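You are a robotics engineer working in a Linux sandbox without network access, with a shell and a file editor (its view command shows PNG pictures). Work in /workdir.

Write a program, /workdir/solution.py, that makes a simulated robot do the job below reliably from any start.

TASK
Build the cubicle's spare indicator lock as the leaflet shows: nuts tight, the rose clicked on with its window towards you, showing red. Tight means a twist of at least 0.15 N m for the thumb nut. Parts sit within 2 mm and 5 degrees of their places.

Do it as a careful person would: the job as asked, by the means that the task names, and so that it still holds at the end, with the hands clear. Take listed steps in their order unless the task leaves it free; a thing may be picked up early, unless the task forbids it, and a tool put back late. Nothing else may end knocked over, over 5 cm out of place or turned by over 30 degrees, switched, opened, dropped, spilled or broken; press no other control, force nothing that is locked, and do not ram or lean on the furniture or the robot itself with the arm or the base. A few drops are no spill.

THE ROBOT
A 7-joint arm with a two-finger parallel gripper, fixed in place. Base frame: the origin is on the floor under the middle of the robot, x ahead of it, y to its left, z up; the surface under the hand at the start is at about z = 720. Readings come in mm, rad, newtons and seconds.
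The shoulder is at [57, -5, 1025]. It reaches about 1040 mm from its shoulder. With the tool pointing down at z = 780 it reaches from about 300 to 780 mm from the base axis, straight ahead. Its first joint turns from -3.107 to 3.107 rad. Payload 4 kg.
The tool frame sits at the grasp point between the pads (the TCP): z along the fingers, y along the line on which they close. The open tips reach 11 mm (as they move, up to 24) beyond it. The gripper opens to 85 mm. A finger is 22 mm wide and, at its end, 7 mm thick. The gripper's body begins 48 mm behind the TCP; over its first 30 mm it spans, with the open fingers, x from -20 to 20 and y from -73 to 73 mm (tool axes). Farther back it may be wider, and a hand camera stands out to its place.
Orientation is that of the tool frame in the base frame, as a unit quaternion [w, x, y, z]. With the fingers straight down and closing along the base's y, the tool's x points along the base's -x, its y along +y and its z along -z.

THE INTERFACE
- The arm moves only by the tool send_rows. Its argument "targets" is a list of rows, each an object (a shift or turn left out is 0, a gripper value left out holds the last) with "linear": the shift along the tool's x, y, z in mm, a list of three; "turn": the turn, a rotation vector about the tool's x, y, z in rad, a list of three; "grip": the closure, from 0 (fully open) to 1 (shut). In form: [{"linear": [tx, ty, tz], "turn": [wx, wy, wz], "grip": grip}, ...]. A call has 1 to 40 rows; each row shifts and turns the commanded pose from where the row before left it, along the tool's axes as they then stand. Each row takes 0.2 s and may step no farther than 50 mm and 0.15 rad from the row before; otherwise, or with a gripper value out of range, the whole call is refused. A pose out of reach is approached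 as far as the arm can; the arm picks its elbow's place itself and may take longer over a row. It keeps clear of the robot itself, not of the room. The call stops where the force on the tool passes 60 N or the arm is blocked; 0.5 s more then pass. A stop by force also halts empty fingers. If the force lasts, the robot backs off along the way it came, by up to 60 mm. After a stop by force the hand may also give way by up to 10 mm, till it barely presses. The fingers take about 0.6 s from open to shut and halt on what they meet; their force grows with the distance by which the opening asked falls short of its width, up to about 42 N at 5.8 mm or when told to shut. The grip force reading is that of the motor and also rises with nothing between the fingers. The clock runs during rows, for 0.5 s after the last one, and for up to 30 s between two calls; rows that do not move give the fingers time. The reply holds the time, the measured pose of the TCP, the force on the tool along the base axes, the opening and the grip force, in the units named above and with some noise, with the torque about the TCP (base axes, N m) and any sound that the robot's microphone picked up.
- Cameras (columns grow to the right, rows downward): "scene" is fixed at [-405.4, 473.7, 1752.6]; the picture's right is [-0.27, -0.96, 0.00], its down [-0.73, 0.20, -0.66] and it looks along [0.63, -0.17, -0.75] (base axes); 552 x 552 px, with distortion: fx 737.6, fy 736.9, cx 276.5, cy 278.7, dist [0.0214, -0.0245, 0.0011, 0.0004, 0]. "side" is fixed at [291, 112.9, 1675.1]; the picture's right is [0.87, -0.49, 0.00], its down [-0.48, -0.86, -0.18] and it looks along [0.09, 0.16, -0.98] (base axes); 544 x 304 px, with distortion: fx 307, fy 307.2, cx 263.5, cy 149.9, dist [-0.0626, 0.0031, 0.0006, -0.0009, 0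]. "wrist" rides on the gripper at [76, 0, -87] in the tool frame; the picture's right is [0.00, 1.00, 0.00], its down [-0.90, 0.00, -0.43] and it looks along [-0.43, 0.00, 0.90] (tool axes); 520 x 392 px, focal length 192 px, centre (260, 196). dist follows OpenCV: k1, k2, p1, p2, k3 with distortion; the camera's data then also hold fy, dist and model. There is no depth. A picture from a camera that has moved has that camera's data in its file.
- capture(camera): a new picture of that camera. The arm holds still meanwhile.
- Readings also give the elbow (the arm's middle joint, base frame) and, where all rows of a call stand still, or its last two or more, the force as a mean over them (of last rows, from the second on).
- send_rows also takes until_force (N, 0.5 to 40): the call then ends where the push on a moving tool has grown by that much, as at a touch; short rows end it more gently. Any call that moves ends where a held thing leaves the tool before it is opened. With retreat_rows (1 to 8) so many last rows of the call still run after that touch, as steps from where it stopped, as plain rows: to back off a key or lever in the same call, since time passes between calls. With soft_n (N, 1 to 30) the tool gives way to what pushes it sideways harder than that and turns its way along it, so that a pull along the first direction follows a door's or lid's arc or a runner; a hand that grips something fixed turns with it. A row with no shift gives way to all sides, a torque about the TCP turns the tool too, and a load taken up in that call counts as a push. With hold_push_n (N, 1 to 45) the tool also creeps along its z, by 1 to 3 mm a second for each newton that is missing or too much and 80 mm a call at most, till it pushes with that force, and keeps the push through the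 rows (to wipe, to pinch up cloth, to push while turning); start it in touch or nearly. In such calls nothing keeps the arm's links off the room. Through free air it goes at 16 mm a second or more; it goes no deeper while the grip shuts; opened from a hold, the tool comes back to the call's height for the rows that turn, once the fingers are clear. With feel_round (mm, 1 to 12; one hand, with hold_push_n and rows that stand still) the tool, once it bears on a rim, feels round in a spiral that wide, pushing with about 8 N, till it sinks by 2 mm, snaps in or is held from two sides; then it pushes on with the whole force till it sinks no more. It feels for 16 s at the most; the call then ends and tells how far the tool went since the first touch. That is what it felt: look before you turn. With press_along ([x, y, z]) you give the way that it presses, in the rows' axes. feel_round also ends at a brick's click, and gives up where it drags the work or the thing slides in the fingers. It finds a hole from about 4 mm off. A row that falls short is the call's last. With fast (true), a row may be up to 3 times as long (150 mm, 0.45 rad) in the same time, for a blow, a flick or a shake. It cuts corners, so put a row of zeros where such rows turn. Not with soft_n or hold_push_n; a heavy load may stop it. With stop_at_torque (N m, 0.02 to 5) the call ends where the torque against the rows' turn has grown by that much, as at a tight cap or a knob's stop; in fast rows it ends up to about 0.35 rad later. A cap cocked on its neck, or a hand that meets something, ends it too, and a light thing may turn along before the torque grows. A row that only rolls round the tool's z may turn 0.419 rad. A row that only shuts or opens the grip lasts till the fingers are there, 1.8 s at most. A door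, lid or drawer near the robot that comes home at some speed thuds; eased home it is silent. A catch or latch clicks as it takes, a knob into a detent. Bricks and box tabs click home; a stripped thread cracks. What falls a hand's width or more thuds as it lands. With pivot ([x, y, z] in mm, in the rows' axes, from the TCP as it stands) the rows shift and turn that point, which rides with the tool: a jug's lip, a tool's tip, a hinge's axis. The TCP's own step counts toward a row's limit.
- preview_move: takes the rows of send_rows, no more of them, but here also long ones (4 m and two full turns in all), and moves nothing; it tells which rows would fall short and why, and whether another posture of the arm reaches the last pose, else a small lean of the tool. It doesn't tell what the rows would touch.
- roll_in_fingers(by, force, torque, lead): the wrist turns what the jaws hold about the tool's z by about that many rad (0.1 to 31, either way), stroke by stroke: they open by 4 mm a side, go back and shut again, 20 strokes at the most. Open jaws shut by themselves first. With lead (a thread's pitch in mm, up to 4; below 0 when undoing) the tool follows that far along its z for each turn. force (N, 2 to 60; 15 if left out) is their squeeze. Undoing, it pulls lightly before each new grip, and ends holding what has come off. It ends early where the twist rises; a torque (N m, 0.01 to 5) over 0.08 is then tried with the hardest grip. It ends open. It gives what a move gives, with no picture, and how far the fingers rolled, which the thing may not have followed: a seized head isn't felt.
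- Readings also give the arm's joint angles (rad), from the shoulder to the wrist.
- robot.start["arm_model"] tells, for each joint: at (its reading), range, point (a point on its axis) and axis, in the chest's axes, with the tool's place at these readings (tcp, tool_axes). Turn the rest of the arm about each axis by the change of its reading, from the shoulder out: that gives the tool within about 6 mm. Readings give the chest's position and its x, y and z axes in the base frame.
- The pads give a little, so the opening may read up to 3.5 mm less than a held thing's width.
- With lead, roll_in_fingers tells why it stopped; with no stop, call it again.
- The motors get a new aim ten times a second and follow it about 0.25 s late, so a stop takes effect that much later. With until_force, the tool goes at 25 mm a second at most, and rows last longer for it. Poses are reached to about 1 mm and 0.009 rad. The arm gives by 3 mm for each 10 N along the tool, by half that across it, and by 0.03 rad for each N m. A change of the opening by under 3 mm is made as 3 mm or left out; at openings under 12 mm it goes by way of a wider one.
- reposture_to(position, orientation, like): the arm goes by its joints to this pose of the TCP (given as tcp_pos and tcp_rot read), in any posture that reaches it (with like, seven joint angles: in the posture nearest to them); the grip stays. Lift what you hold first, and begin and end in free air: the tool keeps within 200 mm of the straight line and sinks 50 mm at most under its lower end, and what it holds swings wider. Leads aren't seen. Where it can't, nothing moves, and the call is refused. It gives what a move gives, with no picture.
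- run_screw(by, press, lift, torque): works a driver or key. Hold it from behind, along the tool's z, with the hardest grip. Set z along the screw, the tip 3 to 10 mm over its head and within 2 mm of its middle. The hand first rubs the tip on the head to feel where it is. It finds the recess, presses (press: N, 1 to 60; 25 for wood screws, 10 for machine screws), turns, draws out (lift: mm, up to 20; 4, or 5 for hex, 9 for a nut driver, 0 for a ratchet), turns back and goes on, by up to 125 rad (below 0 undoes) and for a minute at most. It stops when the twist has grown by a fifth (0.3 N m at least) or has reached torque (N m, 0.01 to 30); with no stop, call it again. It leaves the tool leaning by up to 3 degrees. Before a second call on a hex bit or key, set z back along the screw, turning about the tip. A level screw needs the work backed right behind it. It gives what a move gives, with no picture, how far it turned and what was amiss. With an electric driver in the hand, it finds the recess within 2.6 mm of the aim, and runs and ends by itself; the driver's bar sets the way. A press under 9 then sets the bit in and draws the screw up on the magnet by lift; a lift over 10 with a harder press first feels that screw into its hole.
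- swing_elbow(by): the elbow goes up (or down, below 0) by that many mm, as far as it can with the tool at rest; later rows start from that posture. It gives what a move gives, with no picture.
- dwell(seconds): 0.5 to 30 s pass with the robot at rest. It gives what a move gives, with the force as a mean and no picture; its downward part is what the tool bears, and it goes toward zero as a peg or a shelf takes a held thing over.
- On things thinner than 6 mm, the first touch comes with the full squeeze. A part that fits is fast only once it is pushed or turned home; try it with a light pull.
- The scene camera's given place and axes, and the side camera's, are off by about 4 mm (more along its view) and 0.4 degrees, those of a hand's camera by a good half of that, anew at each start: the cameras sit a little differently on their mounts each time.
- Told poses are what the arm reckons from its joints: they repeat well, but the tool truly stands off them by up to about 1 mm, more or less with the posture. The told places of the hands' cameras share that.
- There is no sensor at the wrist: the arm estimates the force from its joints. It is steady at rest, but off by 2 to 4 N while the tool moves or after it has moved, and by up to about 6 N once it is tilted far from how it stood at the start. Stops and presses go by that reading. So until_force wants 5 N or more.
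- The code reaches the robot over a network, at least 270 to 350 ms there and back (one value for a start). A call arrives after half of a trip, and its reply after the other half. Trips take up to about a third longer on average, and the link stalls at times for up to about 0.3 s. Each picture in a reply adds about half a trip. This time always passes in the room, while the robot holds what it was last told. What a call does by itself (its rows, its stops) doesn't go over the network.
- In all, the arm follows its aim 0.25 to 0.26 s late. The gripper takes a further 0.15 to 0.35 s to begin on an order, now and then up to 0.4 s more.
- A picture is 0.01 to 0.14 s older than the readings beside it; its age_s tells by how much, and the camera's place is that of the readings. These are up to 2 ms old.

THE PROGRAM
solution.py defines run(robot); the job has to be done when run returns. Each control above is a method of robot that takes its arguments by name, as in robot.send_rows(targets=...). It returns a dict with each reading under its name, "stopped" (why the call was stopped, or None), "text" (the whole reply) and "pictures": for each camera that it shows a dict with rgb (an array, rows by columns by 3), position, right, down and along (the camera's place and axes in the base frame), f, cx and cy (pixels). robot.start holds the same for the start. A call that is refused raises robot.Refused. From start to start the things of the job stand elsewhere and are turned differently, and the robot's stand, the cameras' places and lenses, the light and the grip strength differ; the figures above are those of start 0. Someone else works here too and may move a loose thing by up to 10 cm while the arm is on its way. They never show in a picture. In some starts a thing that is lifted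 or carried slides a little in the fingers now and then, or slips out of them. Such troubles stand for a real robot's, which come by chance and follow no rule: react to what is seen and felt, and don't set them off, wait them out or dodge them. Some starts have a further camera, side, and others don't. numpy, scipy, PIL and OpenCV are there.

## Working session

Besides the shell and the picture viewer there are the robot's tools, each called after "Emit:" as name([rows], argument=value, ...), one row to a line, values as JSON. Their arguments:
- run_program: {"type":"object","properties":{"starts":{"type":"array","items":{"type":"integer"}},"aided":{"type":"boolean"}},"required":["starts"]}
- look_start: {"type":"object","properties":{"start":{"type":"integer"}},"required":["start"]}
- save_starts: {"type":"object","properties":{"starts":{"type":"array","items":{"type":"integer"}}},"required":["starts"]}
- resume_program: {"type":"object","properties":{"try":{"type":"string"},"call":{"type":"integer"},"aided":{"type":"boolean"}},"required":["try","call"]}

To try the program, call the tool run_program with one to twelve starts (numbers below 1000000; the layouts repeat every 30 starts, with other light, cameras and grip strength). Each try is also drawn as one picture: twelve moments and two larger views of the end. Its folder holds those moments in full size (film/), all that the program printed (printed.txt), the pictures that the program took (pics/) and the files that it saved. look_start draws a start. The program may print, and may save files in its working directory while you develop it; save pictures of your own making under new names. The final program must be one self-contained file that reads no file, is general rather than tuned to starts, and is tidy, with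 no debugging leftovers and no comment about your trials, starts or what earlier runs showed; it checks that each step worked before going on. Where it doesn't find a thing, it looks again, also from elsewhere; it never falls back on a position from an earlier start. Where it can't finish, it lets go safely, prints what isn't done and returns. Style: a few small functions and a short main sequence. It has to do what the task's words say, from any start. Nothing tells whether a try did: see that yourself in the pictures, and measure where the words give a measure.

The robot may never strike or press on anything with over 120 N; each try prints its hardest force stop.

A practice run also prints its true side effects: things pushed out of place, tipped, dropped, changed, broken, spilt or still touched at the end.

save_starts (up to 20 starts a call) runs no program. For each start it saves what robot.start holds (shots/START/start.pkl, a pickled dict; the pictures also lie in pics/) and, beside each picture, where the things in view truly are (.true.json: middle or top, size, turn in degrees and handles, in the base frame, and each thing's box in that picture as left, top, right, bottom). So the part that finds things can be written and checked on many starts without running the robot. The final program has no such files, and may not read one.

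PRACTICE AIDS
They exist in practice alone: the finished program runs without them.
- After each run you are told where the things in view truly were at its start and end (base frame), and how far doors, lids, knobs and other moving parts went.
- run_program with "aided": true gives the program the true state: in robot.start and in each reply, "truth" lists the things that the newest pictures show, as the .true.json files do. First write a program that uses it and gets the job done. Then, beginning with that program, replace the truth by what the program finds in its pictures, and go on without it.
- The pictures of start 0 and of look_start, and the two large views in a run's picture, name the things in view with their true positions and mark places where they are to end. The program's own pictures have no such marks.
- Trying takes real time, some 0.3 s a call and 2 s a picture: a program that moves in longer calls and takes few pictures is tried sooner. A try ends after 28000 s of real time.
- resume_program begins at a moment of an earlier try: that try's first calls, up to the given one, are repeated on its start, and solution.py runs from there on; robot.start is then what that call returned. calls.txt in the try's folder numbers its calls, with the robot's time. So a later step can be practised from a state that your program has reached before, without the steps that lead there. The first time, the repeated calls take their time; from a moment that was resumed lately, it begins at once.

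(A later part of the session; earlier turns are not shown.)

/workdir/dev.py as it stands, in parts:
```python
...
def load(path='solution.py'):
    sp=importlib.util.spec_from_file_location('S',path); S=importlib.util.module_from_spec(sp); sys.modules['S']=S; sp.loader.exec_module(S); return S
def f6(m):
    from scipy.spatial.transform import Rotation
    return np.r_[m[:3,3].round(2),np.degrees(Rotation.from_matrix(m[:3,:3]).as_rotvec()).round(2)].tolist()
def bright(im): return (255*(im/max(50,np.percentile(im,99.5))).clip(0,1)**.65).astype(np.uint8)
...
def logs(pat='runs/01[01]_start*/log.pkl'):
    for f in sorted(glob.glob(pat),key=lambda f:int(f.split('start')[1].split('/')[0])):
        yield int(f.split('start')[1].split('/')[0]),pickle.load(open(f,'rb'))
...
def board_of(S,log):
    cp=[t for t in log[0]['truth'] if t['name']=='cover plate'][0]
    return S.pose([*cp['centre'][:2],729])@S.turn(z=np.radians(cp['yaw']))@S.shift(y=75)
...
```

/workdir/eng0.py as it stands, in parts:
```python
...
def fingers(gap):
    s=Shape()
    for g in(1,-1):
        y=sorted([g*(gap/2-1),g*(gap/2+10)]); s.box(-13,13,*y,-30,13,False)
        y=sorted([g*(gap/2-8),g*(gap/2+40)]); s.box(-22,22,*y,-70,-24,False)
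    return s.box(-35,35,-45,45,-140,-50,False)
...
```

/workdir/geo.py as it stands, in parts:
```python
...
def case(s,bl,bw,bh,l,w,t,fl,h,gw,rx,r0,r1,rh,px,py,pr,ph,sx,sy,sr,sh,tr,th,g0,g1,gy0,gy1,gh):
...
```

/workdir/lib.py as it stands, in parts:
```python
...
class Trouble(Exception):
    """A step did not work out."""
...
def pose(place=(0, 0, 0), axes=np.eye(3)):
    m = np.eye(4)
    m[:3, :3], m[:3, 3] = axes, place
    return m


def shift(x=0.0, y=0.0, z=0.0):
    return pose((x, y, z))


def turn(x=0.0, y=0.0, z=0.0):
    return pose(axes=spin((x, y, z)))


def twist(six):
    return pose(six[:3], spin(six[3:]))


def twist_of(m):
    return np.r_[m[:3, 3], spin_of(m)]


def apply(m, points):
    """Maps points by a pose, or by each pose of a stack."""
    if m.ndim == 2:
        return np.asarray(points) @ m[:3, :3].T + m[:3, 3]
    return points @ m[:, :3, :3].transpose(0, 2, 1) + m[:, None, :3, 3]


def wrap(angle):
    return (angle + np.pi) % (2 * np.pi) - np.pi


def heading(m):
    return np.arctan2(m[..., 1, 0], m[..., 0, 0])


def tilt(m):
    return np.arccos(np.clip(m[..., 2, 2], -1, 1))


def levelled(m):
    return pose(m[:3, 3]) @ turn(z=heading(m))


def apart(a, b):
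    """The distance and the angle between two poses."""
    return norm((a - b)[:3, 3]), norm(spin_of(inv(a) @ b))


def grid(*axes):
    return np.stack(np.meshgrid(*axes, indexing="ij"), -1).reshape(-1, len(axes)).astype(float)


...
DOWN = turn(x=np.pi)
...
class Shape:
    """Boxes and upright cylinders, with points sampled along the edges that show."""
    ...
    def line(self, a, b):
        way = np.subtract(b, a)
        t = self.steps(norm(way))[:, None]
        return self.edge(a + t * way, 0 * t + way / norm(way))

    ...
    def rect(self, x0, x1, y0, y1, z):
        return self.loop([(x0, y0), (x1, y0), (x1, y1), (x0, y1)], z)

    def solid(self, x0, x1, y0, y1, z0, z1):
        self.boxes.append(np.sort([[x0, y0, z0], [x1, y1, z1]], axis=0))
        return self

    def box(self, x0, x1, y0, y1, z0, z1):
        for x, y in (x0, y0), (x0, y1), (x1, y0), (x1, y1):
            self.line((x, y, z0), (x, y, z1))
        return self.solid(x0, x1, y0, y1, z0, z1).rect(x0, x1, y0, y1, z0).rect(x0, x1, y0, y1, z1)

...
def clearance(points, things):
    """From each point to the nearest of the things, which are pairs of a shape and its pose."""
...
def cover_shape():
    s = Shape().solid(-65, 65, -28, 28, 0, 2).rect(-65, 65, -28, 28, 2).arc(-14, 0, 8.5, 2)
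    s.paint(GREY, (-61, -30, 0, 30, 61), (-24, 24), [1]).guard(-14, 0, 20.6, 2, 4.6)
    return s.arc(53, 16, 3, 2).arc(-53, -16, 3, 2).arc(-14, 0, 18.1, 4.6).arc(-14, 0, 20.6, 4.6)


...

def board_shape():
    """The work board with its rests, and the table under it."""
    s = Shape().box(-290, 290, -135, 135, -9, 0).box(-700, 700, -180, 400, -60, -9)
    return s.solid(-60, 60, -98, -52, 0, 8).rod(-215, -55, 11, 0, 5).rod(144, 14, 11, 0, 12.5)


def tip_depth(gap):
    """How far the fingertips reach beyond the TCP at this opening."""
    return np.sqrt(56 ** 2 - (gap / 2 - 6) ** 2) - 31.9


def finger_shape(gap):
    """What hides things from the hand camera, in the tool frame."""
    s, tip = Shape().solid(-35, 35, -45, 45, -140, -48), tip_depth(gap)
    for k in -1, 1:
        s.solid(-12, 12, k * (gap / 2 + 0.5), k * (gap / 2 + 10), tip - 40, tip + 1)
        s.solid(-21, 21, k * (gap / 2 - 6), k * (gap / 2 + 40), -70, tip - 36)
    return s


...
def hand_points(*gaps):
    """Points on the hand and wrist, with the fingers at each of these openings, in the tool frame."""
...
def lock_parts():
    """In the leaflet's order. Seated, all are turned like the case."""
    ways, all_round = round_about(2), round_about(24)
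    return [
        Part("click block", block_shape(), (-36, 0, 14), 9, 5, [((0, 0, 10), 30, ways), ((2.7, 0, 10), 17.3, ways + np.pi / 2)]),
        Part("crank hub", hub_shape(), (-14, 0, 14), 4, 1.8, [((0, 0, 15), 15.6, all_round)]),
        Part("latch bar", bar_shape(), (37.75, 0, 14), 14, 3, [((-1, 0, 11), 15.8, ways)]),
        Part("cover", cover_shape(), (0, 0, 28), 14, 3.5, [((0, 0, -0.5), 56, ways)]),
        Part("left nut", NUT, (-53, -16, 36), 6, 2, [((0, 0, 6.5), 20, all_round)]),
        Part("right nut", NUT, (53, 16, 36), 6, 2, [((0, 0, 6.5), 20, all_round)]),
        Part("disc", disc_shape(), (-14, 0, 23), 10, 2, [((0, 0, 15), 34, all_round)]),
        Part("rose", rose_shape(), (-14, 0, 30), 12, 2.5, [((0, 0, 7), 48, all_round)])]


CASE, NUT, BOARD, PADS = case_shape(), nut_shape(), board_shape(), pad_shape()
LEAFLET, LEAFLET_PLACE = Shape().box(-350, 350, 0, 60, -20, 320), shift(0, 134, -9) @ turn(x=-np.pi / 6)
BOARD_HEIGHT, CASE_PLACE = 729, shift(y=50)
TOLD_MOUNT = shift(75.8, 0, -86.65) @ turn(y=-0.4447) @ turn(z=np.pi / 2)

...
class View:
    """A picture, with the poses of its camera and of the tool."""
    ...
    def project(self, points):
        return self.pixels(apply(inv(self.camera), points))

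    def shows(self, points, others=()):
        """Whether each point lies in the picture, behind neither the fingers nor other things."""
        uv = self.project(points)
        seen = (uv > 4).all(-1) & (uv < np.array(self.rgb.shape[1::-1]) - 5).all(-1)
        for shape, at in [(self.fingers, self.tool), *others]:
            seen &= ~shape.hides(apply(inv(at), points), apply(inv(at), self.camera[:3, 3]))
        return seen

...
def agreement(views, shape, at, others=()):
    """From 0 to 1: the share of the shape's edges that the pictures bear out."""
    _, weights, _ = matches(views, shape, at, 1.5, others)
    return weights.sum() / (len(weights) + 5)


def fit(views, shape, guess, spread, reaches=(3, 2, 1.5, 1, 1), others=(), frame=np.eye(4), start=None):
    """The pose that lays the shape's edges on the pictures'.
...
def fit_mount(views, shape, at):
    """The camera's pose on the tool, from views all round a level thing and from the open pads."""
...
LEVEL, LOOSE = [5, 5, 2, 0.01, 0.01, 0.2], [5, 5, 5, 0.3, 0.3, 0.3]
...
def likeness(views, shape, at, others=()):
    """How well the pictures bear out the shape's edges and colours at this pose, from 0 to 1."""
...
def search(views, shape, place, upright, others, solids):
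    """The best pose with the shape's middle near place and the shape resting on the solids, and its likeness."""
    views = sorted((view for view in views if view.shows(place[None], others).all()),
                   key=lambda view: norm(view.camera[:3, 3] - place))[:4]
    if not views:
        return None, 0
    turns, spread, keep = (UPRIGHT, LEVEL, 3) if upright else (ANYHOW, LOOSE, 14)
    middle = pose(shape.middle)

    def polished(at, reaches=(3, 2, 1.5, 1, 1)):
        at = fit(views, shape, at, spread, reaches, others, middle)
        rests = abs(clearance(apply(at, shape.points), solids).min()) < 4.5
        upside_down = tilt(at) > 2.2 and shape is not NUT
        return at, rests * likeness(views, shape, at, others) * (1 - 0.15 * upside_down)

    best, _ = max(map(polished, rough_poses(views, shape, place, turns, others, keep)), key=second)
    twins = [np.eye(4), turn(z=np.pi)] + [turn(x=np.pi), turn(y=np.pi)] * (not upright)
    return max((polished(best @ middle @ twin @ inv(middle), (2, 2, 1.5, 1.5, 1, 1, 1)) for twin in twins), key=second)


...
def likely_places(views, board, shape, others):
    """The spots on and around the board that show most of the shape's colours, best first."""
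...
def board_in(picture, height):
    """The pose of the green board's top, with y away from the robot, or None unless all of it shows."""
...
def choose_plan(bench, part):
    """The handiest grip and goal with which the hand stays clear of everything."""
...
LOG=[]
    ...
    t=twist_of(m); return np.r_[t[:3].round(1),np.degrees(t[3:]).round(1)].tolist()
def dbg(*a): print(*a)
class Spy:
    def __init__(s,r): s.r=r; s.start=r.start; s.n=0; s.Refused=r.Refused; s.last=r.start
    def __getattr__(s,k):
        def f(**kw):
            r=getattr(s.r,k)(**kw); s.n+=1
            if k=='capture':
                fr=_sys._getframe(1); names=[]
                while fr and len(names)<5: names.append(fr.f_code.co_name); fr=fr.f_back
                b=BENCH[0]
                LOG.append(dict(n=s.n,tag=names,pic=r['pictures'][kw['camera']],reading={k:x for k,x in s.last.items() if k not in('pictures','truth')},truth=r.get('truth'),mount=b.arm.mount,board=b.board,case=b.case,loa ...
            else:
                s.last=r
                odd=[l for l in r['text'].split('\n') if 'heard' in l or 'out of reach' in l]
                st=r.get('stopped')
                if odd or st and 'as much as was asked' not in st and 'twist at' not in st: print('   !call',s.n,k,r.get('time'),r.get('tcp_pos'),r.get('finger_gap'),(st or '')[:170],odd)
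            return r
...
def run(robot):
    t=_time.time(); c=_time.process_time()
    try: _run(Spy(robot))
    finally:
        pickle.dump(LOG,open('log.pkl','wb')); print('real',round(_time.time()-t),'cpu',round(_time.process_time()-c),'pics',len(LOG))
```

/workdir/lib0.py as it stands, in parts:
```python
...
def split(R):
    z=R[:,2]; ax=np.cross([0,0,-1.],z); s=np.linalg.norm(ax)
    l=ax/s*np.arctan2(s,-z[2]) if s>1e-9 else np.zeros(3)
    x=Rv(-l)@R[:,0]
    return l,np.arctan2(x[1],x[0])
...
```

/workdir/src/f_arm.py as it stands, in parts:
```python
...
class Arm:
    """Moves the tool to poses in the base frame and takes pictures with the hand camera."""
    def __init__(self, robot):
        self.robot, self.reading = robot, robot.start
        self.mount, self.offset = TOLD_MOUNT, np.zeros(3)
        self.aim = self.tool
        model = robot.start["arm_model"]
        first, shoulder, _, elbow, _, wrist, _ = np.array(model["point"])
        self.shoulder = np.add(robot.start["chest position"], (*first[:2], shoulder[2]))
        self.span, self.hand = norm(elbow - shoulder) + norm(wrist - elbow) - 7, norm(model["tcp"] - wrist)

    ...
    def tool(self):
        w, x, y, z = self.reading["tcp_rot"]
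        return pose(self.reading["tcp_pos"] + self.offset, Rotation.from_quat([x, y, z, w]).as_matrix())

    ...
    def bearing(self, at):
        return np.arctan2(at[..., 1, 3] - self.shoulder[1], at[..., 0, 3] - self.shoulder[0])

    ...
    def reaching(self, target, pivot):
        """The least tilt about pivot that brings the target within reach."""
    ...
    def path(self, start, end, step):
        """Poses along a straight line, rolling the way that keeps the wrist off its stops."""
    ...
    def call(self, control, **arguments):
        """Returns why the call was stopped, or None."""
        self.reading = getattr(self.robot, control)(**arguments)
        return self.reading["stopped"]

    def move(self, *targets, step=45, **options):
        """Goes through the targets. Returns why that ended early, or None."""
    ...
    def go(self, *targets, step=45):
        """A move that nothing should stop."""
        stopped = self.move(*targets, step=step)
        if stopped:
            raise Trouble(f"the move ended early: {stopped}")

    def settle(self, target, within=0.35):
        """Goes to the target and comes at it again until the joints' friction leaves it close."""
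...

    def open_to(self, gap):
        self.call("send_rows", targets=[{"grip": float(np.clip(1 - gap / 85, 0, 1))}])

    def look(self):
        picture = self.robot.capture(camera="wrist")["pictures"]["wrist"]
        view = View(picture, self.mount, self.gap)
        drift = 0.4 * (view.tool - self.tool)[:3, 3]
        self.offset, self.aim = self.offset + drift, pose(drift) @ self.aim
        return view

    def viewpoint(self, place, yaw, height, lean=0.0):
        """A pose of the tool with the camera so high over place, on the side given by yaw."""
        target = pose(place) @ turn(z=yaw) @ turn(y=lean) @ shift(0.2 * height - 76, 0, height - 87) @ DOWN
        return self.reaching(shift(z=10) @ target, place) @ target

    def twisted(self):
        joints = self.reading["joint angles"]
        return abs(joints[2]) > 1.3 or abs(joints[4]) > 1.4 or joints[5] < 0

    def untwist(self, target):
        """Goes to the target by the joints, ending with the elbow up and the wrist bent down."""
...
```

View /workdir/v/o.png

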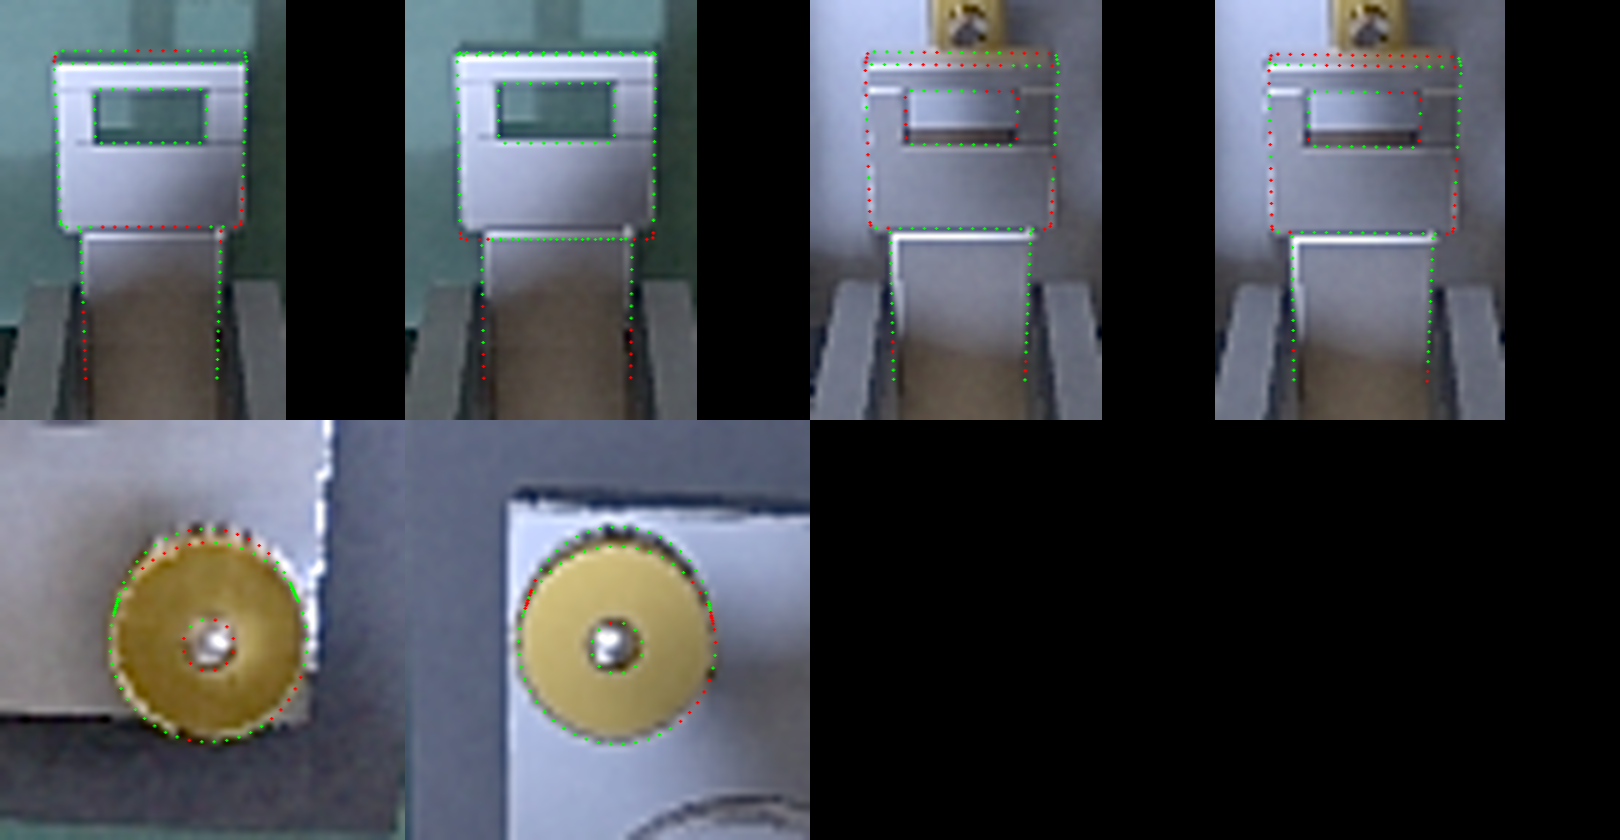

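```bash
cd /workdir && grep -n "heard\|snap" runs/009_start23/printed.txt | head; python - <<'EOF'
p='/workdir/src/c_parts.py'; s=open(p).read()
s=s.replace("s.solid(-21, 21, k * (gap / 2 - 6), k * (gap / 2 + 40), -70, tip - 36)","s.solid(-21, 21, k * max(gap / 2 - 6, 8), k * (gap / 2 + 40), -70, tip - 36)")
s=s.replace('(0, 0, 28), 14, 3.5, [((0, 0, -0.5)','(0, 0, 28), 14, 7, [((0, 0, -0.5)').replace("(-36, 0, 14), 9, 5,","(-36, 0, 14), 9, 6.3,").replace("(37.75, 0, 14), 14, 3,","(37.75, 0, 14), 14, 4,").replace("(-14, 0, 23), 10, 2,","(-14, 0, 23), 10, 6,").replace("(-14, 0, 30), 12, 2.5,","(-14, 0, 30), 12, 2.2,")
s=s.replace('''def board_shape():
    """The work board with its rests, and the table under it."""
    s = Shape().box(-290, 290, -135, 135, -9, 0).box(-700, 700, -180, 400, -60, -9)
''','''def board_shape():
    """The work board with its rests, and the table under it."""
    s = Shape().solid(-290, 290, -135, 135, -9, 0).rect(-290, 290, -135, 135, 0).solid(-700, 700, -180, 400, -60, -9)
''').replace("BOARD_HEIGHT, CASE_PLACE = 729, shift(y=50)\n","BOARD_HEIGHT = 729\n")
open(p,'w').write(s)
p='/workdir/src/e_search.py'; s=open(p).read()
s=s.replace("view.shows(place[None], others).all()","view.shows(place[None]).all()")
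open(p,'w').write(s)
p='/workdir/src/f_arm.py'; s=open(p).read()
old=s[s.index("    def viewpoint"):s.index("    def twisted")]
new='''    def viewpoint(self, place, yaw, height, back):
        """A pose of the tool so high over place and so far back from it, with the camera on the side of yaw."""
        target = pose(place) @ turn(z=yaw) @ shift(-back, 0, height) @ DOWN
        return self.reaching(shift(z=10) @ target, place) @ target

'''
s=s.replace(old,new)
s=s.replace("        self.mount, self.offset = TOLD_MOUNT, np.zeros(3)\n","        self.mount, self.offset, self.snaps = TOLD_MOUNT, np.zeros(3), 0\n")
s=s.replace('''        return self.reading["stopped"]
''','''        self.snaps += any("heard" in line and "snap" in line for line in self.reading["text"].splitlines())
        return self.reading["stopped"]
''')
s=s.replace('''    def open_to(self''','''    def feel(self, reach, push):
        """Presses straight down, feeling round for the way in."""
        self.call("send_rows", targets=[{}] * 3, hold_push_n=push, feel_round=reach, press_along=(-self.tool[2, :3]).tolist())
        self.aim = self.tool
        dbg("    felt", [l for l in self.reading["text"].split("\\n") if "went" in l])  #DBG

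    def open_to(self''')
open(p,'w').write(s)
EOF
cat > src/g_bench.py <<'EOF'
# ---------------------------------------------------------------- knowing where things are

class Bench:
    """Where the board, the case and the parts are, and what the hand holds."""

    def __init__(self, arm):
        self.arm, self.parts = arm, lock_parts()
        self.board = self.case = None
        self.load = self.grasp = self.refuge = None  # the part held, the tool's pose on it, and where to put it down

    def things(self, but=None):
        known = [(CASE, self.case)] + [(part.shape, part.at) for part in self.parts if part is not but]
        return [(shape, at) for shape, at in known if at is not None]

    def solids(self, but=None):
        return [(BOARD, self.board), (LEAFLET, self.board @ LEAFLET_PLACE), *self.things(but)]

    def seat(self, part):
        return self.case @ shift(*part.seat)

    def home(self):
        return self.arm.viewpoint(apply(self.board, (0, -25, 0)), heading(self.board) + np.pi / 2, 273, 4)

    def travel(self, target, descend=True):
        """Goes up, across and down to the target, keeping the hand and its load clear."""
        arm, points = self.arm, hand_points(round(self.arm.gap))
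        if self.load:
            points = np.vstack([points, apply(inv(self.grasp), self.load.shape.points[::5])])
        for height in self.board[2, 3] + np.arange(32, 300, 8):
            ends = [shift(z=max(0, height - apply(at, points)[:, 2].min())) @ at for at in (arm.aim, target)]
            up, over, down = (arm.reaching(at, at[:3, 3]) @ at for at in (*ends, target))
            if clearance(apply(arm.path(up, over, 12), points).reshape(-1, 3), self.solids()).min() > 10:
                break
        arm.go(up, up, over, *[over, down] * descend, step=25 if self.load else 45)

    def view(self, place, yaw, height, back):
        self.travel(self.arm.viewpoint(place, yaw, height, back), descend=False)
        return self.arm.look()

    def views_round(self, place, count):
        """Close pictures of place while the tool makes half a turn over it."""
        arm = self.arm
        first = wrap(heading(arm.tool) - arm.bearing(pose(place))).clip(-2.8, 2.8)
        first = first if abs(first) > 0.4 else 0.4
        yaws = arm.bearing(pose(place)) + first - np.sign(first) * np.linspace(0, np.pi, count)
        return [self.view(place, yaw, 52, 0) for yaw in yaws]

    def move_case(self, at):
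        for part in self.parts:
            if part.fitted:
                part.at = levelled(at) @ inv(self.case) @ part.at
        self.case = levelled(at)

    def track_case(self, views, hiding=()):
        """Brings the case's pose up to date. Returns whether it is still about where it was."""
        others = [*self.things()[1:], *hiding]
        spread = [5, 5, 0.5 if len(views) > 1 else 0.02, 0.001, 0.001, 0.1]
        fits = [fit(views, CASE, self.case, spread, (reach, reach / 2, 2, 1.5, 1, 1), others) for reach in (2, 8)]
        at, score = max(((at, agreement(views, CASE, at, others)) for at in fits), key=second)
        dbg("  case", len(views), f6(inv(self.case) @ at), round(score, 2))  #DBG
        if score > 0.3:
            self.move_case(at)
        return score > 0.3


def find_board(bench):
    """Finds the board with the room's cameras, and then from above it."""
    arm, pictures = bench.arm, bench.arm.robot.start["pictures"]
    for sideways in 0, 250, -250, 0:
        found = [at for at in (board_in(picture, BOARD_HEIGHT) for picture in pictures.values()) if at is not None]
        if found:
            break
        arm.go(shift(450, sideways, BOARD_HEIGHT + 330) @ DOWN)
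        pictures = {name: arm.robot.capture(camera=name)["pictures"][name] for name in pictures}
    else:
        raise Trouble("the work board is not to be seen")
    bench.board = found[0]
    bench.travel(bench.home())
    if arm.twisted():
        arm.untwist(bench.home())
    closer = board_in(arm.robot.capture(camera="wrist")["pictures"]["wrist"], BOARD_HEIGHT)
    if closer is not None:
        bench.board = closer


def overview(bench):
    """Pictures of all of the board and the table around it, from two sides."""
    spots = [(u, 0) for u in (-280, -120, 40, 200)] + [(u, np.pi) for u in (280, 120, -40, -200)]
    return [bench.view(apply(bench.board, (u, -20, 0)), heading(bench.board) + yaw, 103, 38) for u, yaw in spots]


def best_find(views, shape, places, upright, others, solids):
    """The likeliest pose of the shape at one of the places, and its likeness."""
    best = None, 0
    for place in places:
        if best[1] < 0.45:
            best = max(best, search(views, shape, place, upright, others, solids), key=second)
    return best


def find_case(bench, views):
    """Finds the case in the pictures of the board and then from close by."""
    places = islice(likely_places(views, bench.board, CASE, ()), 3)
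    at, score = best_find(views, CASE, places, True, (), bench.solids()[:1])
    dbg("rough case", at is not None and f6(inv(bench.board) @ at), round(score, 2))  #DBG
    if score < 0.2:
        raise Trouble("the case is not to be seen")
    bench.move_case(at)


def calibrate(bench):
    """Measures how the hand camera sits, on the flat cover, and then finds everything."""
    arm, cover, views = bench.arm, bench.parts[3], overview(bench)
    find_case(bench, views)
    places = (place + (0, 0, 6) for place in islice(likely_places(views, bench.board, cover.shape, bench.things()), 2))
    at, score = best_find(views, cover.shape, places, True, bench.things(), bench.solids())
    if score < 0.2:
        raise Trouble("the cover is not to be seen")
    close, over = [], shift(*at[:3, 3] + (0, 0, 55)) @ turn(z=arm.bearing(at) + np.pi / 2)
    for yaw, lean in (np.pi, 0), (-2.2, 0), (-1.1, 0), (0, 0), (0, 0.45):
        bench.travel(over @ turn(y=lean) @ turn(z=yaw) @ DOWN @ shift(x=-30))
        close.append(arm.look())
    at, mount = fit_mount(close, cover.shape, levelled(at))
    dbg("mount", f6(inv(TOLD_MOUNT) @ mount), "cover", f6(at), round(score, 2), np.round([agreement([v], cover.shape, at) for v in close], 2))  #DBG
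    if min(agreement([view], cover.shape, at) for view in close) < 0.35:
        raise Trouble("the pictures of the cover do not agree")
    arm.mount, cover.at = mount, at
    for view in views:
        view.camera = view.tool @ mount
    bench.move_case(fit(views, CASE, bench.case, LEVEL, (6, 4, 3, 2, 1.5, 1)))
    if not bench.track_case(bench.views_round(apply(bench.case, CASE.middle), 2)):
        raise Trouble("the case is not where it was")
    board = shift(z=bench.case[2, 3] - bench.board[2, 3]) @ bench.board
    bench.board = fit(views, BOARD, board, [9, 9, 0.01, 1e-4, 1e-4, 0.05], (6, 4, 3, 2, 1.5, 1))
    dbg("board", f6(bench.board), f6(inv(board) @ bench.board), round(agreement(views, BOARD, bench.board), 2), "case", f6(inv(bench.board) @ bench.case))  #DBG
    identify(bench, views)


def identify(bench, views):
    """Finds the loose parts in the pictures: first where they were, then standing, then lying anyhow."""
    loose = [bench.parts[i] for i in (3, 6, 4, 5, 1, 7, 2, 0) if not bench.parts[i].fitted]
    for part in loose:
        if part.at is not None:
            at = fit(views, part.shape, part.at, [2, 2, 1, 0.02, 0.02, 0.05], others=bench.things(part))
            part.at = at if likeness(views, part.shape, at, bench.things(part)) > 0.3 else None
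    for upright in True, False:
        for part in loose:
            if part.at is None:
                places = likely_places(views, bench.board, part.shape, bench.things())
                places = (place for place in places if all(norm(place - decoy) > 25 for decoy in part.decoys))
                at, score = best_find(views, part.shape, islice(places, 7), upright, bench.things(), bench.solids())
                dbg("  find", part.name, upright, round(score, 2), at is not None and f6(inv(bench.board) @ at))  #DBG
                part.at = at if score > 0.3 else None


def survey(bench):
    bench.arm.open_to(85)
    views = overview(bench)
    if not bench.track_case(views):
        find_case(bench, views)
    identify(bench, views)


def examine(bench, part):
    """Finds the part's pose from close by, or forgets where it is if it isn't there."""
    place, others, solids = apply(part.at, part.shape.middle), bench.things(part), bench.solids(part)
    views = bench.views_round(place, 3)
    standing, plain = search(views, part.shape, place, True, others, solids)
    lying, odd = search(views, part.shape, place, False, others, solids) if plain < 0.55 else (None, 0)
    dbg("  examine", part.name, *[f"{s:.2f} {f6(inv(bench.board) @ at)}" for at, s in ((standing, plain), (lying, odd)) if s])  #DBG
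    if max(plain, odd) < 0.3:
        part.at = None
        raise Trouble(f"the {part.name} is not where it was")
    at = standing if plain > 0.87 * odd else lying
    at = at @ shift(z=12) @ DOWN if part.shape is NUT and tilt(at) > np.pi / 2 else at
    part.at = fit(views, part.shape, levelled(at), [3, 3, 3, 0.001, 0.001, 0.1], (1.5, 1, 1), others) if tilt(at) < 0.06 else at
EOF
cat > src/i_steps.py <<'EOF'
# ---------------------------------------------------------------- the steps

def pick(bench, part, plan):
    arm, others = bench.arm, bench.things(part)
    arm.open_to(plan.width + min(10, 4.5 + plan.room))
    bench.travel(part.at @ plan.grasp @ shift(z=-30))
    views = [arm.look()]
    at = fit(views, part.shape, part.at, [3, 3, 0.05, 0.003, 0.003, 0.05], others=others)
    dbg("  pregrasp", f6(inv(part.at @ plan.grasp) @ at @ plan.grasp), round(likeness(views, part.shape, at, others), 2))  #DBG
    if likeness(views, part.shape, at, others) < 0.22 or apart(at, part.at)[0] > 2:
        raise Trouble(f"the {part.name} is no longer where it was")
    at = part.at
    target = at @ plan.grasp
    target = arm.reaching(target, apply(target, (0, 0, 18))) @ target
    arm.settle(target @ shift(z=-16), 0.7)
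    if arm.move(target, step=4, until_force=8):
        raise Trouble(f"the fingers met something beside the {part.name}")
    arm.open_to(0)
    dbg("  gripped", arm.gap, arm.reading["finger_force"], f6(inv(at @ plan.grasp) @ arm.tool))  #DBG
    if not -3.5 < arm.gap - plan.width < 2:
        raise Trouble(f"the fingers did not close on the {part.name} as planned")
    along_pads = twist_of(inv(at @ plan.grasp) @ arm.tool) * (1, 0, 1, 0, 1, 0)
    bench.load, bench.grasp, part.at = part, plan.grasp @ twist(along_pads), None
    bench.refuge = at if plan.seats else plan.goal
    arm.go(shift(z=20) @ arm.aim, step=8)


def measure_load(bench, view):
    """Measures how the part sits in the fingers. Returns whether it is still where it was gripped."""
    shape, guess = bench.load.shape, view.tool @ inv(bench.grasp)
    firm = fit([view], shape, guess, [1.5, 0.3, 0.05, 0.005, 0.005, 0.05], frame=bench.grasp)
    slid = fit([view], shape, guess, [4, 0.3, 4, 0.005, 0.15, 0.05], (6, 4, 3, 2, 1.5, 1, 1), frame=bench.grasp)
    scores = [agreement([view], shape, at) for at in (firm, slid)]
    dbg("  held", bench.arm.gap, *[f"{f6(inv(view.tool) @ at @ bench.grasp)} {s:.2f}" for at, s in zip((firm, slid), scores)], true_held(bench, view))  #DBG
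    held = apart(firm, guess)[0] < 1.3 and scores[0] > max(0.25, 0.72 * scores[1])
    bench.grasp = inv(firm if held else slid) @ view.tool
    return held


def lower(bench, goal, depth):
    """Takes the load straight down to the goal, or until it bears on something."""
    arm, target = bench.arm, goal @ bench.grasp
    target = arm.reaching(shift(z=depth) @ target, goal[:3, 3]) @ target
    arm.settle(shift(z=depth + 2) @ target)
    stopped = arm.move(shift(z=-3) @ target, step=1, until_force=7)
    dbg("  lowered", f6(inv(goal) @ arm.tool @ inv(bench.grasp)), arm.reading["force"], bool(stopped))  #DBG


def release(bench):
    arm, part = bench.arm, bench.load
    part.at, bench.load = arm.tool @ inv(bench.grasp), None
    arm.open_to(arm.gap + 4.5)
    arm.go(arm.aim @ shift(z=-25), step=8)


def set_down(bench, goal):
    bench.travel(shift(z=18) @ goal @ bench.grasp)
    lower(bench, shift(z=-4) @ goal, 12)
    release(bench)


def insert(bench, part, turned):
    """Takes the part into its seat, turned from it as given, and lets go of it there."""
    arm, snaps = bench.arm, bench.arm.snaps

    def height():
        dbg("    at", f6(inv(bench.seat(part) @ turned) @ arm.tool @ inv(bench.grasp)))  #DBG
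        return (inv(bench.seat(part)) @ arm.tool @ inv(bench.grasp))[2, 3]
    for reach in 1.5, 2, 3:
        hover = shift(z=part.depth + 12) @ bench.seat(part) @ turned @ bench.grasp
        arm.go(hover, step=8) if reach > 1.5 else bench.travel(hover)
        view = arm.look()
        if not measure_load(bench, view):
            raise Trouble(f"the {part.name} has slid in the fingers")
        if not bench.track_case([view], [(part.shape, view.tool @ inv(bench.grasp))]):
            raise Trouble("the case is not where it was")
        lower(bench, bench.seat(part) @ turned, part.depth)
        if height() > part.slack:
            arm.feel(reach, 8)
        if part.name == "rose" and height() < part.slack and arm.snaps == snaps:
            arm.feel(1, 25)
        if height() < part.slack:
            return release(bench)
    raise Trouble(f"the {part.name} does not go in")


def offset_seen(bench, part):
    """Looks at the part in the case. Returns how it lies from its seat, as a twist."""
    bench.arm.open_to(85)
    views = bench.views_round(apply(bench.seat(part), part.shape.middle), 2)
    bench.track_case(views)
    seat, others = bench.seat(part), bench.things(part)
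    fits = [fit(views, part.shape, shift(z=z) @ seat, [2, 2, 2, 0.05, 0.05, 0.1], others=others) for z in (-6, -3, 0, 3, 6)]
    part.at, score = max(((at, agreement(views, part.shape, at, others)) for at in fits), key=second)
    dbg("  sits", part.name, f6(inv(seat) @ part.at), round(score, 2), round(likeness(views, part.shape, part.at, others), 2))  #DBG
    if score < 0.25:
        raise Trouble(f"the {part.name} is not to be seen in its seat")
    return twist_of(inv(seat) @ part.at)


def tighten(bench, part):
    arm, place = bench.arm, apply(bench.seat(part), (0, 0, tip_depth(20) - 1))

    def astride():
        target = pose(place) @ turn(z=heading(arm.tool)) @ DOWN
        return arm.reaching(target, place - (0, 0, 16)) @ target
    arm.open_to(31)
    bench.travel(shift(z=18) @ astride())
    for _ in range(6):
        arm.settle(astride(), 0.6)
        stopped = arm.call("roll_in_fingers", by=15, force=20, torque=0.3, lead=1)
        arm.aim = arm.tool
        dbg("  rolled", f6(inv(astride()) @ arm.tool), arm.reading.get("fingers rolled"), stopped, arm.reading["time"])  #DBG
        if stopped:
            break
    arm.go(shift(z=25) @ arm.aim, step=8)
    if offset_seen(bench, part)[2] > -4.5 or "twist" not in (stopped or ""):
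        raise Trouble(f"the {part.name} is not tight")


def let_go(bench):
    """Puts down what the hand still holds, and takes the hand clear."""
    arm = bench.arm
    if bench.load and arm.gap > 5:
        set_down(bench, bench.refuge)
    else:
        bench.load = None
        arm.open_to(arm.gap + 6)
        arm.move(arm.aim @ shift(z=-25), step=8)
    if arm.twisted():
        bench.travel(bench.home())
        arm.untwist(bench.home())


def on_stud(bench, part):
    return part.shape is NUT and norm(inv(bench.seat(part))[:2] @ part.at[:, 3]) < 2.5 and tilt(part.at) < 0.15


def fit_part(bench, part):
    """Brings the part a step nearer to being fitted."""
    if part.at is None:
        survey(bench)
        if part.at is None:
            raise Trouble(f"the {part.name} is not to be seen")
    if not on_stud(bench, part):
        bench.arm.open_to(85)
        examine(bench, part)
        plan = choose_plan(bench, part)
        pick(bench, part, plan)
        if not plan.seats:
            return set_down(bench, plan.goal)
        insert(bench, part, inv(bench.seat(part)) @ plan.goal)
        offset = offset_seen(bench, part)
        if not on_stud(bench, part) and (norm(offset[:3]) > 2 or norm(offset[3:]) > 0.085):
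            raise Trouble(f"the {part.name} does not sit right")
    if part.shape is NUT:
        tighten(bench, part)
    part.fitted = True


def run(robot):
    bench = Bench(Arm(robot))
    find_board(bench)
    calibrate(bench)
    for part in bench.parts:
        for _ in range(7):
            dbg("==", part.name, "t", bench.arm.reading["time"], "call", robot.n)  #DBG
            try:
                fit_part(bench, part)
            except Trouble as trouble:
                print(f"Trying again: {trouble}.")
                let_go(bench)
            if part.fitted:
                break
        else:
            print("Not done:", part.name)
            break
    bench.travel(bench.home())
EOF
python - <<'EOF'
p='/workdir/tail.py'; s=open(p).read()
s=s.replace("def dbg(*a): print(*a)\n",'''_OUT=[]
def dbg(*a): _OUT.append(' '.join(map(str,a)))
_print=print
def print(*a): dbg(*a); _print(*a)
def true_held(b,v):
    tr=LOG[-1]['truth']
    if not tr: return ''
    w=b.load.name.split()[-1]; off={'block':(-3,0,-6.5),'hub':(-6,0,-9.5),'bar':(0,0,-7),'cover':(0,0,-2.5),'nut':(0,0,-6),'disc':(0,0,-9),'rose':(0,0,-7)}[w]
    ts=[t for t in tr if w in t['name']]
    if not ts: return 'unseen'
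    at=v.tool@inv(b.grasp); c=apply(at,-np.array(off)); t=min(ts,key=lambda t:norm(c-t['centre']))
    return f"true {((t['centre']-c-(b.bias if hasattr(b,'bias') else 0))@v.tool[:3,:3]).round(1).tolist()} T{t['tilt']}"
''')
s=s.replace("and 'twist at' not in st: print(","and 'twist at' not in st: dbg(").replace("(st or '')[:170]","(st or '').split('; the commanded')[0][:170]")
s=s.replace("        pickle.dump(LOG","        open('dbg.txt','w').write('\\n'.join(_OUT)+'\\n'); pickle.dump(LOG")
s+='''_id=identify
def identify(b,views):
    tr=LOG[-1]['truth']
    if tr and not hasattr(b,'bias'):
        t=[t for t in tr if 'case' in t['name']]
        if t: b.bias=t[0]['centre']-apply(b.case,(0,0,21)); dbg('bias',b.bias.round(1))
    _id(b,views)
'''
open(p,'w').write(s)
EOF
./mk.sh lib.py tail.py; cp lib.py solution.py; cat > t12.py <<'EOF'
from dev import *
import time,sys
S=load('lib.py'); np.set_printoptions(precision=1,suppress=True,linewidth=200); inv=S.inv; norm=S.norm
NM={'click block':'click block','crank hub':'crank hub','latch bar':'sliding latch bar','cover':'cover plate','left nut':'thumb nut','right nut':'thumb nut','disc':'red and blue indicator disc','rose':'window rose'}
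M=pickle.load(open('mounts.pkl','rb')); sel=[int(a) for a in sys.argv[1:]]
class R: pass
S.dbg=lambda *a: out.append(a)
for s,log in logs():
    if sel and s not in sel: continue
    r=R(); r.start=pickle.load(open(f'shots/{s}/start.pkl','rb')); b=S.Bench(S.Arm(r)); out=[]
    B=board_of(S,log); b.board=B@S.shift(4,-4,0); views=[S.View(r['pic']) for r in log if r['tag']=='sv']; t0=time.time()
    S.find_case(b,views); print('start',s,*out.pop(),end=' ')
    for v in views: v.camera=v.tool@M[s]
    b.move_case(S.fit(views,S.CASE,b.case,S.LEVEL,(6,4,3,2,1.5,1)))
    b.board=S.fit(views,S.BOARD,S.shift(z=b.case[2,3]-729)@b.board,[9,9,.01,1e-4,1e-4,.05],(6,4,3,2,1.5,1)); print('case on board',f6(inv(b.board)@b.case),round(S.agreement(views,S.BOARD,b.board),2))
    S._id(b,views); print('     ',f'{time.time()-t0:.0f}s',' '.join(f"{a[1].split()[-1]}:{'U' if a[2] else 'A'}{a[3]:.2f}" for a in out))
    for p in b.parts:
        if p.at is None: print('    MISSING',p.name); continue
        c=S.apply(p.at,p.shape.middle); t=min([t for t in log[0]['truth'] if t['name']==NM[p.name]],key=lambda t:norm(c-t['centre']))
        e=norm(c-t['centre']); y=np.degrees(S.wrap(S.heading(p.at)-np.radians(t['yaw']))); T=np.degrees(S.tilt(p.at))
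        if e>5: print(f"    {p.name} e{e:.0f} y{y:.0f} T{T:.0f}/{t['tilt']}")
EOF
export OMP_NUM_THREADS=1 OPENBLAS_NUM_THREADS=1; (timeout 550 python t12.py 0 1 2 3 4 6 8 > v/a.txt 2>&1 &  timeout 550 python t12.py 11 12 17 19 20 24 26 > v/b.txt 2>&1; wait); cat v/a.txt v/b.txt
```

```text
137:heard: snap
start 0 rough case [-6.0, 53.9, -1.3, 0.4, 2.9, 2.0] 0.24 case on board [-0.87, 52.08, 0.0, 0.0, -0.0, 0.17] 0.24
      25s cover:U0.51 disc:U0.62 nut:U0.69 nut:U0.64 hub:U0.58 rose:U0.51 bar:U0.37 block:U0.65
start 1 rough case [-4.2, 52.9, -0.0, 1.2, 0.5, -0.1] 0.31 case on board [-0.9, 49.14, 0.01, 0.0, 0.0, -0.13] 0.46
      24s cover:U0.58 disc:U0.59 nut:U0.60 nut:U0.60 hub:U0.45 rose:U0.49 bar:U0.44 block:U0.51
start 2 rough case [-6.2, 54.4, -0.6, 0.0, -1.1, 1.5] 0.27 case on board [-1.53, 51.97, -0.0, -0.0, -0.0, -0.02] 0.23
      28s cover:U0.71 disc:U0.75 nut:U0.66 nut:U0.68 hub:U0.61 rose:U0.20 bar:U0.56 block:U0.58 rose:A0.58
start 3 rough case [-5.7, 52.6, -0.2, -0.3, -0.9, -0.2] 0.28 case on board [-0.5, 51.89, 0.0, 0.0, 0.0, 0.04] 0.32
      29s cover:U0.63 disc:U0.75 nut:U0.60 nut:U0.39 hub:U0.37 rose:U0.64 bar:U0.53 block:U0.26 block:A0.63
start 4 rough case [-2.7, 53.5, 0.2, -0.8, -0.3, 0.4] 0.33 case on board [0.39, 53.06, 0.0, -0.0, 0.0, -0.5] 0.27
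      15s cover:U0.58 disc:U0.71 nut:U0.60 nut:U0.33 hub:U0.45 rose:U0.58 bar:U0.49 block:U0.68
start 6 rough case [-4.5, 51.6, 1.3, -1.0, -0.2, 2.0] 0.2 case on board [-0.22, 49.47, 0.01, 0.0, 0.01, 0.04] 0.42
      20s cover:U0.71 disc:U0.73 nut:U0.63 nut:U0.64 hub:U0.35 rose:U0.59 bar:U0.54 block:U0.54
start 8 rough case [-2.0, 51.9, -1.4, -1.1, 0.5, 0.4] 0.38 case on board [-0.32, 49.33, 0.01, 0.0, -0.0, 0.18] 0.46
      20s cover:U0.58 disc:U0.61 nut:U0.55 nut:U0.42 hub:U0.57 rose:U0.58 bar:U0.51 block:U0.53
start 11 rough case [-2.8, 53.7, 1.4, -1.4, -0.1, -0.2] 0.33 case on board [-0.48, 57.36, 0.0, -0.0, 0.0, -0.04] 0.42
      28s cover:U0.65 disc:U0.67 nut:U0.72 nut:U0.65 hub:U0.35 rose:U0.55 bar:U0.51 block:U0.25 block:A0.62
start 12 rough case [-4.8, 52.5, -0.6, -1.2, 0.9, 0.7] 0.3 case on board [-0.17, 50.59, 0.0, 0.0, 0.0, -0.3] 0.36
      23s cover:U0.66 disc:U0.17 nut:U0.66 nut:U0.69 hub:U0.50 rose:U0.58 bar:U0.53 block:U0.62 disc:A0.66
start 17 rough case [-5.7, 54.5, -3.9, -1.4, 2.0, 1.9] 0.22 case on board [0.44, 50.83, 0.01, 0.0, -0.0, -0.15] 0.38
      33s cover:U0.51 disc:U0.30 nut:U0.57 nut:U0.60 hub:U0.55 rose:U0.44 bar:U0.44 block:U0.24 block:A0.52
start 19 rough case [-4.0, 53.6, -2.1, -0.0, -0.6, 2.0] 0.21 case on board [-0.59, 49.05, 0.02, 0.0, -0.0, -0.14] 0.54
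      23s cover:U0.59 disc:U0.68 nut:U0.35 nut:U0.33 hub:U0.48 rose:U0.56 bar:U0.44 block:U0.59
start 20 rough case [-2.9, 54.1, -5.1, 0.3, -0.2, 0.9] 0.33 case on board [0.95, 50.94, -0.0, -0.0, -0.0, -0.22] 0.38
      16s cover:U0.57 disc:U0.74 nut:U0.55 nut:U0.35 hub:U0.31 rose:U0.52 bar:U0.53 block:U0.66
start 24 rough case [-4.7, 52.9, 4.0, 0.7, -1.4, 0.4] 0.24 case on board [-0.39, 52.1, 0.0, -0.0, -0.0, -0.17] 0.26
      17s cover:U0.63 disc:U0.80 nut:U0.61 nut:U0.61 hub:U0.38 rose:U0.46 bar:U0.45 block:U0.60
start 26 rough case [-4.3, 51.6, 0.3, -0.1, 0.2, 0.5] 0.34 case on board [-0.43, 51.98, 0.0, -0.0, 0.0, -0.05] 0.3
      22s cover:U0.62 disc:U0.34 nut:U0.66 nut:U0.63 hub:U0.34 rose:U0.58 bar:U0.50 block:U0.54
```

```bash
cd /workdir && cat > t20.py <<'EOF'
from dev import *
S=load('lib.py'); np.set_printoptions(precision=1,suppress=True,linewidth=200); inv=S.inv; norm=S.norm
M=pickle.load(open('mounts.pkl','rb')); ims=[]
for s,log in logs():
    if s not in (0,2,11,19): continue
    B=board_of(S,log); cv=[S.View(r['pic'],M[s]) for r in log if r['tag']=='cal']; B=S.levelled(S.fit(cv,S.cover_shape(),B@S.shift(0,-75,8),S.LEVEL))@S.shift(0,75,-8)
    views=[S.View(r['pic'],M[s]) for r in log if r['tag']=='sv']; row=[]
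    for (u,v),vi in (((-100,-135),1),((-140,135),1),((-290,0),0),((290,0),3),((-215,-55),0),((144,14),2)):
        g=np.linspace(-20,20,200); P=S.apply(B,S.grid(u+g,v+g,[0])); uv=views[vi].project(P).reshape(200,200,2).transpose(1,0,2)[::-1].astype(np.float32)
        im=bright(cv2.remap(views[vi].rgb,np.ascontiguousarray(uv),None,cv2.INTER_CUBIC))[...,::-1].copy(); cv2.line(im,(85,100),(115,100),(0,0,255)); cv2.line(im,(100,85),(100,115),(0,0,255)); ims.append(im)
cv2.imwrite('v/o.png',grid(ims,6))
EOF
python t20.py
```

```text
(no output)
```

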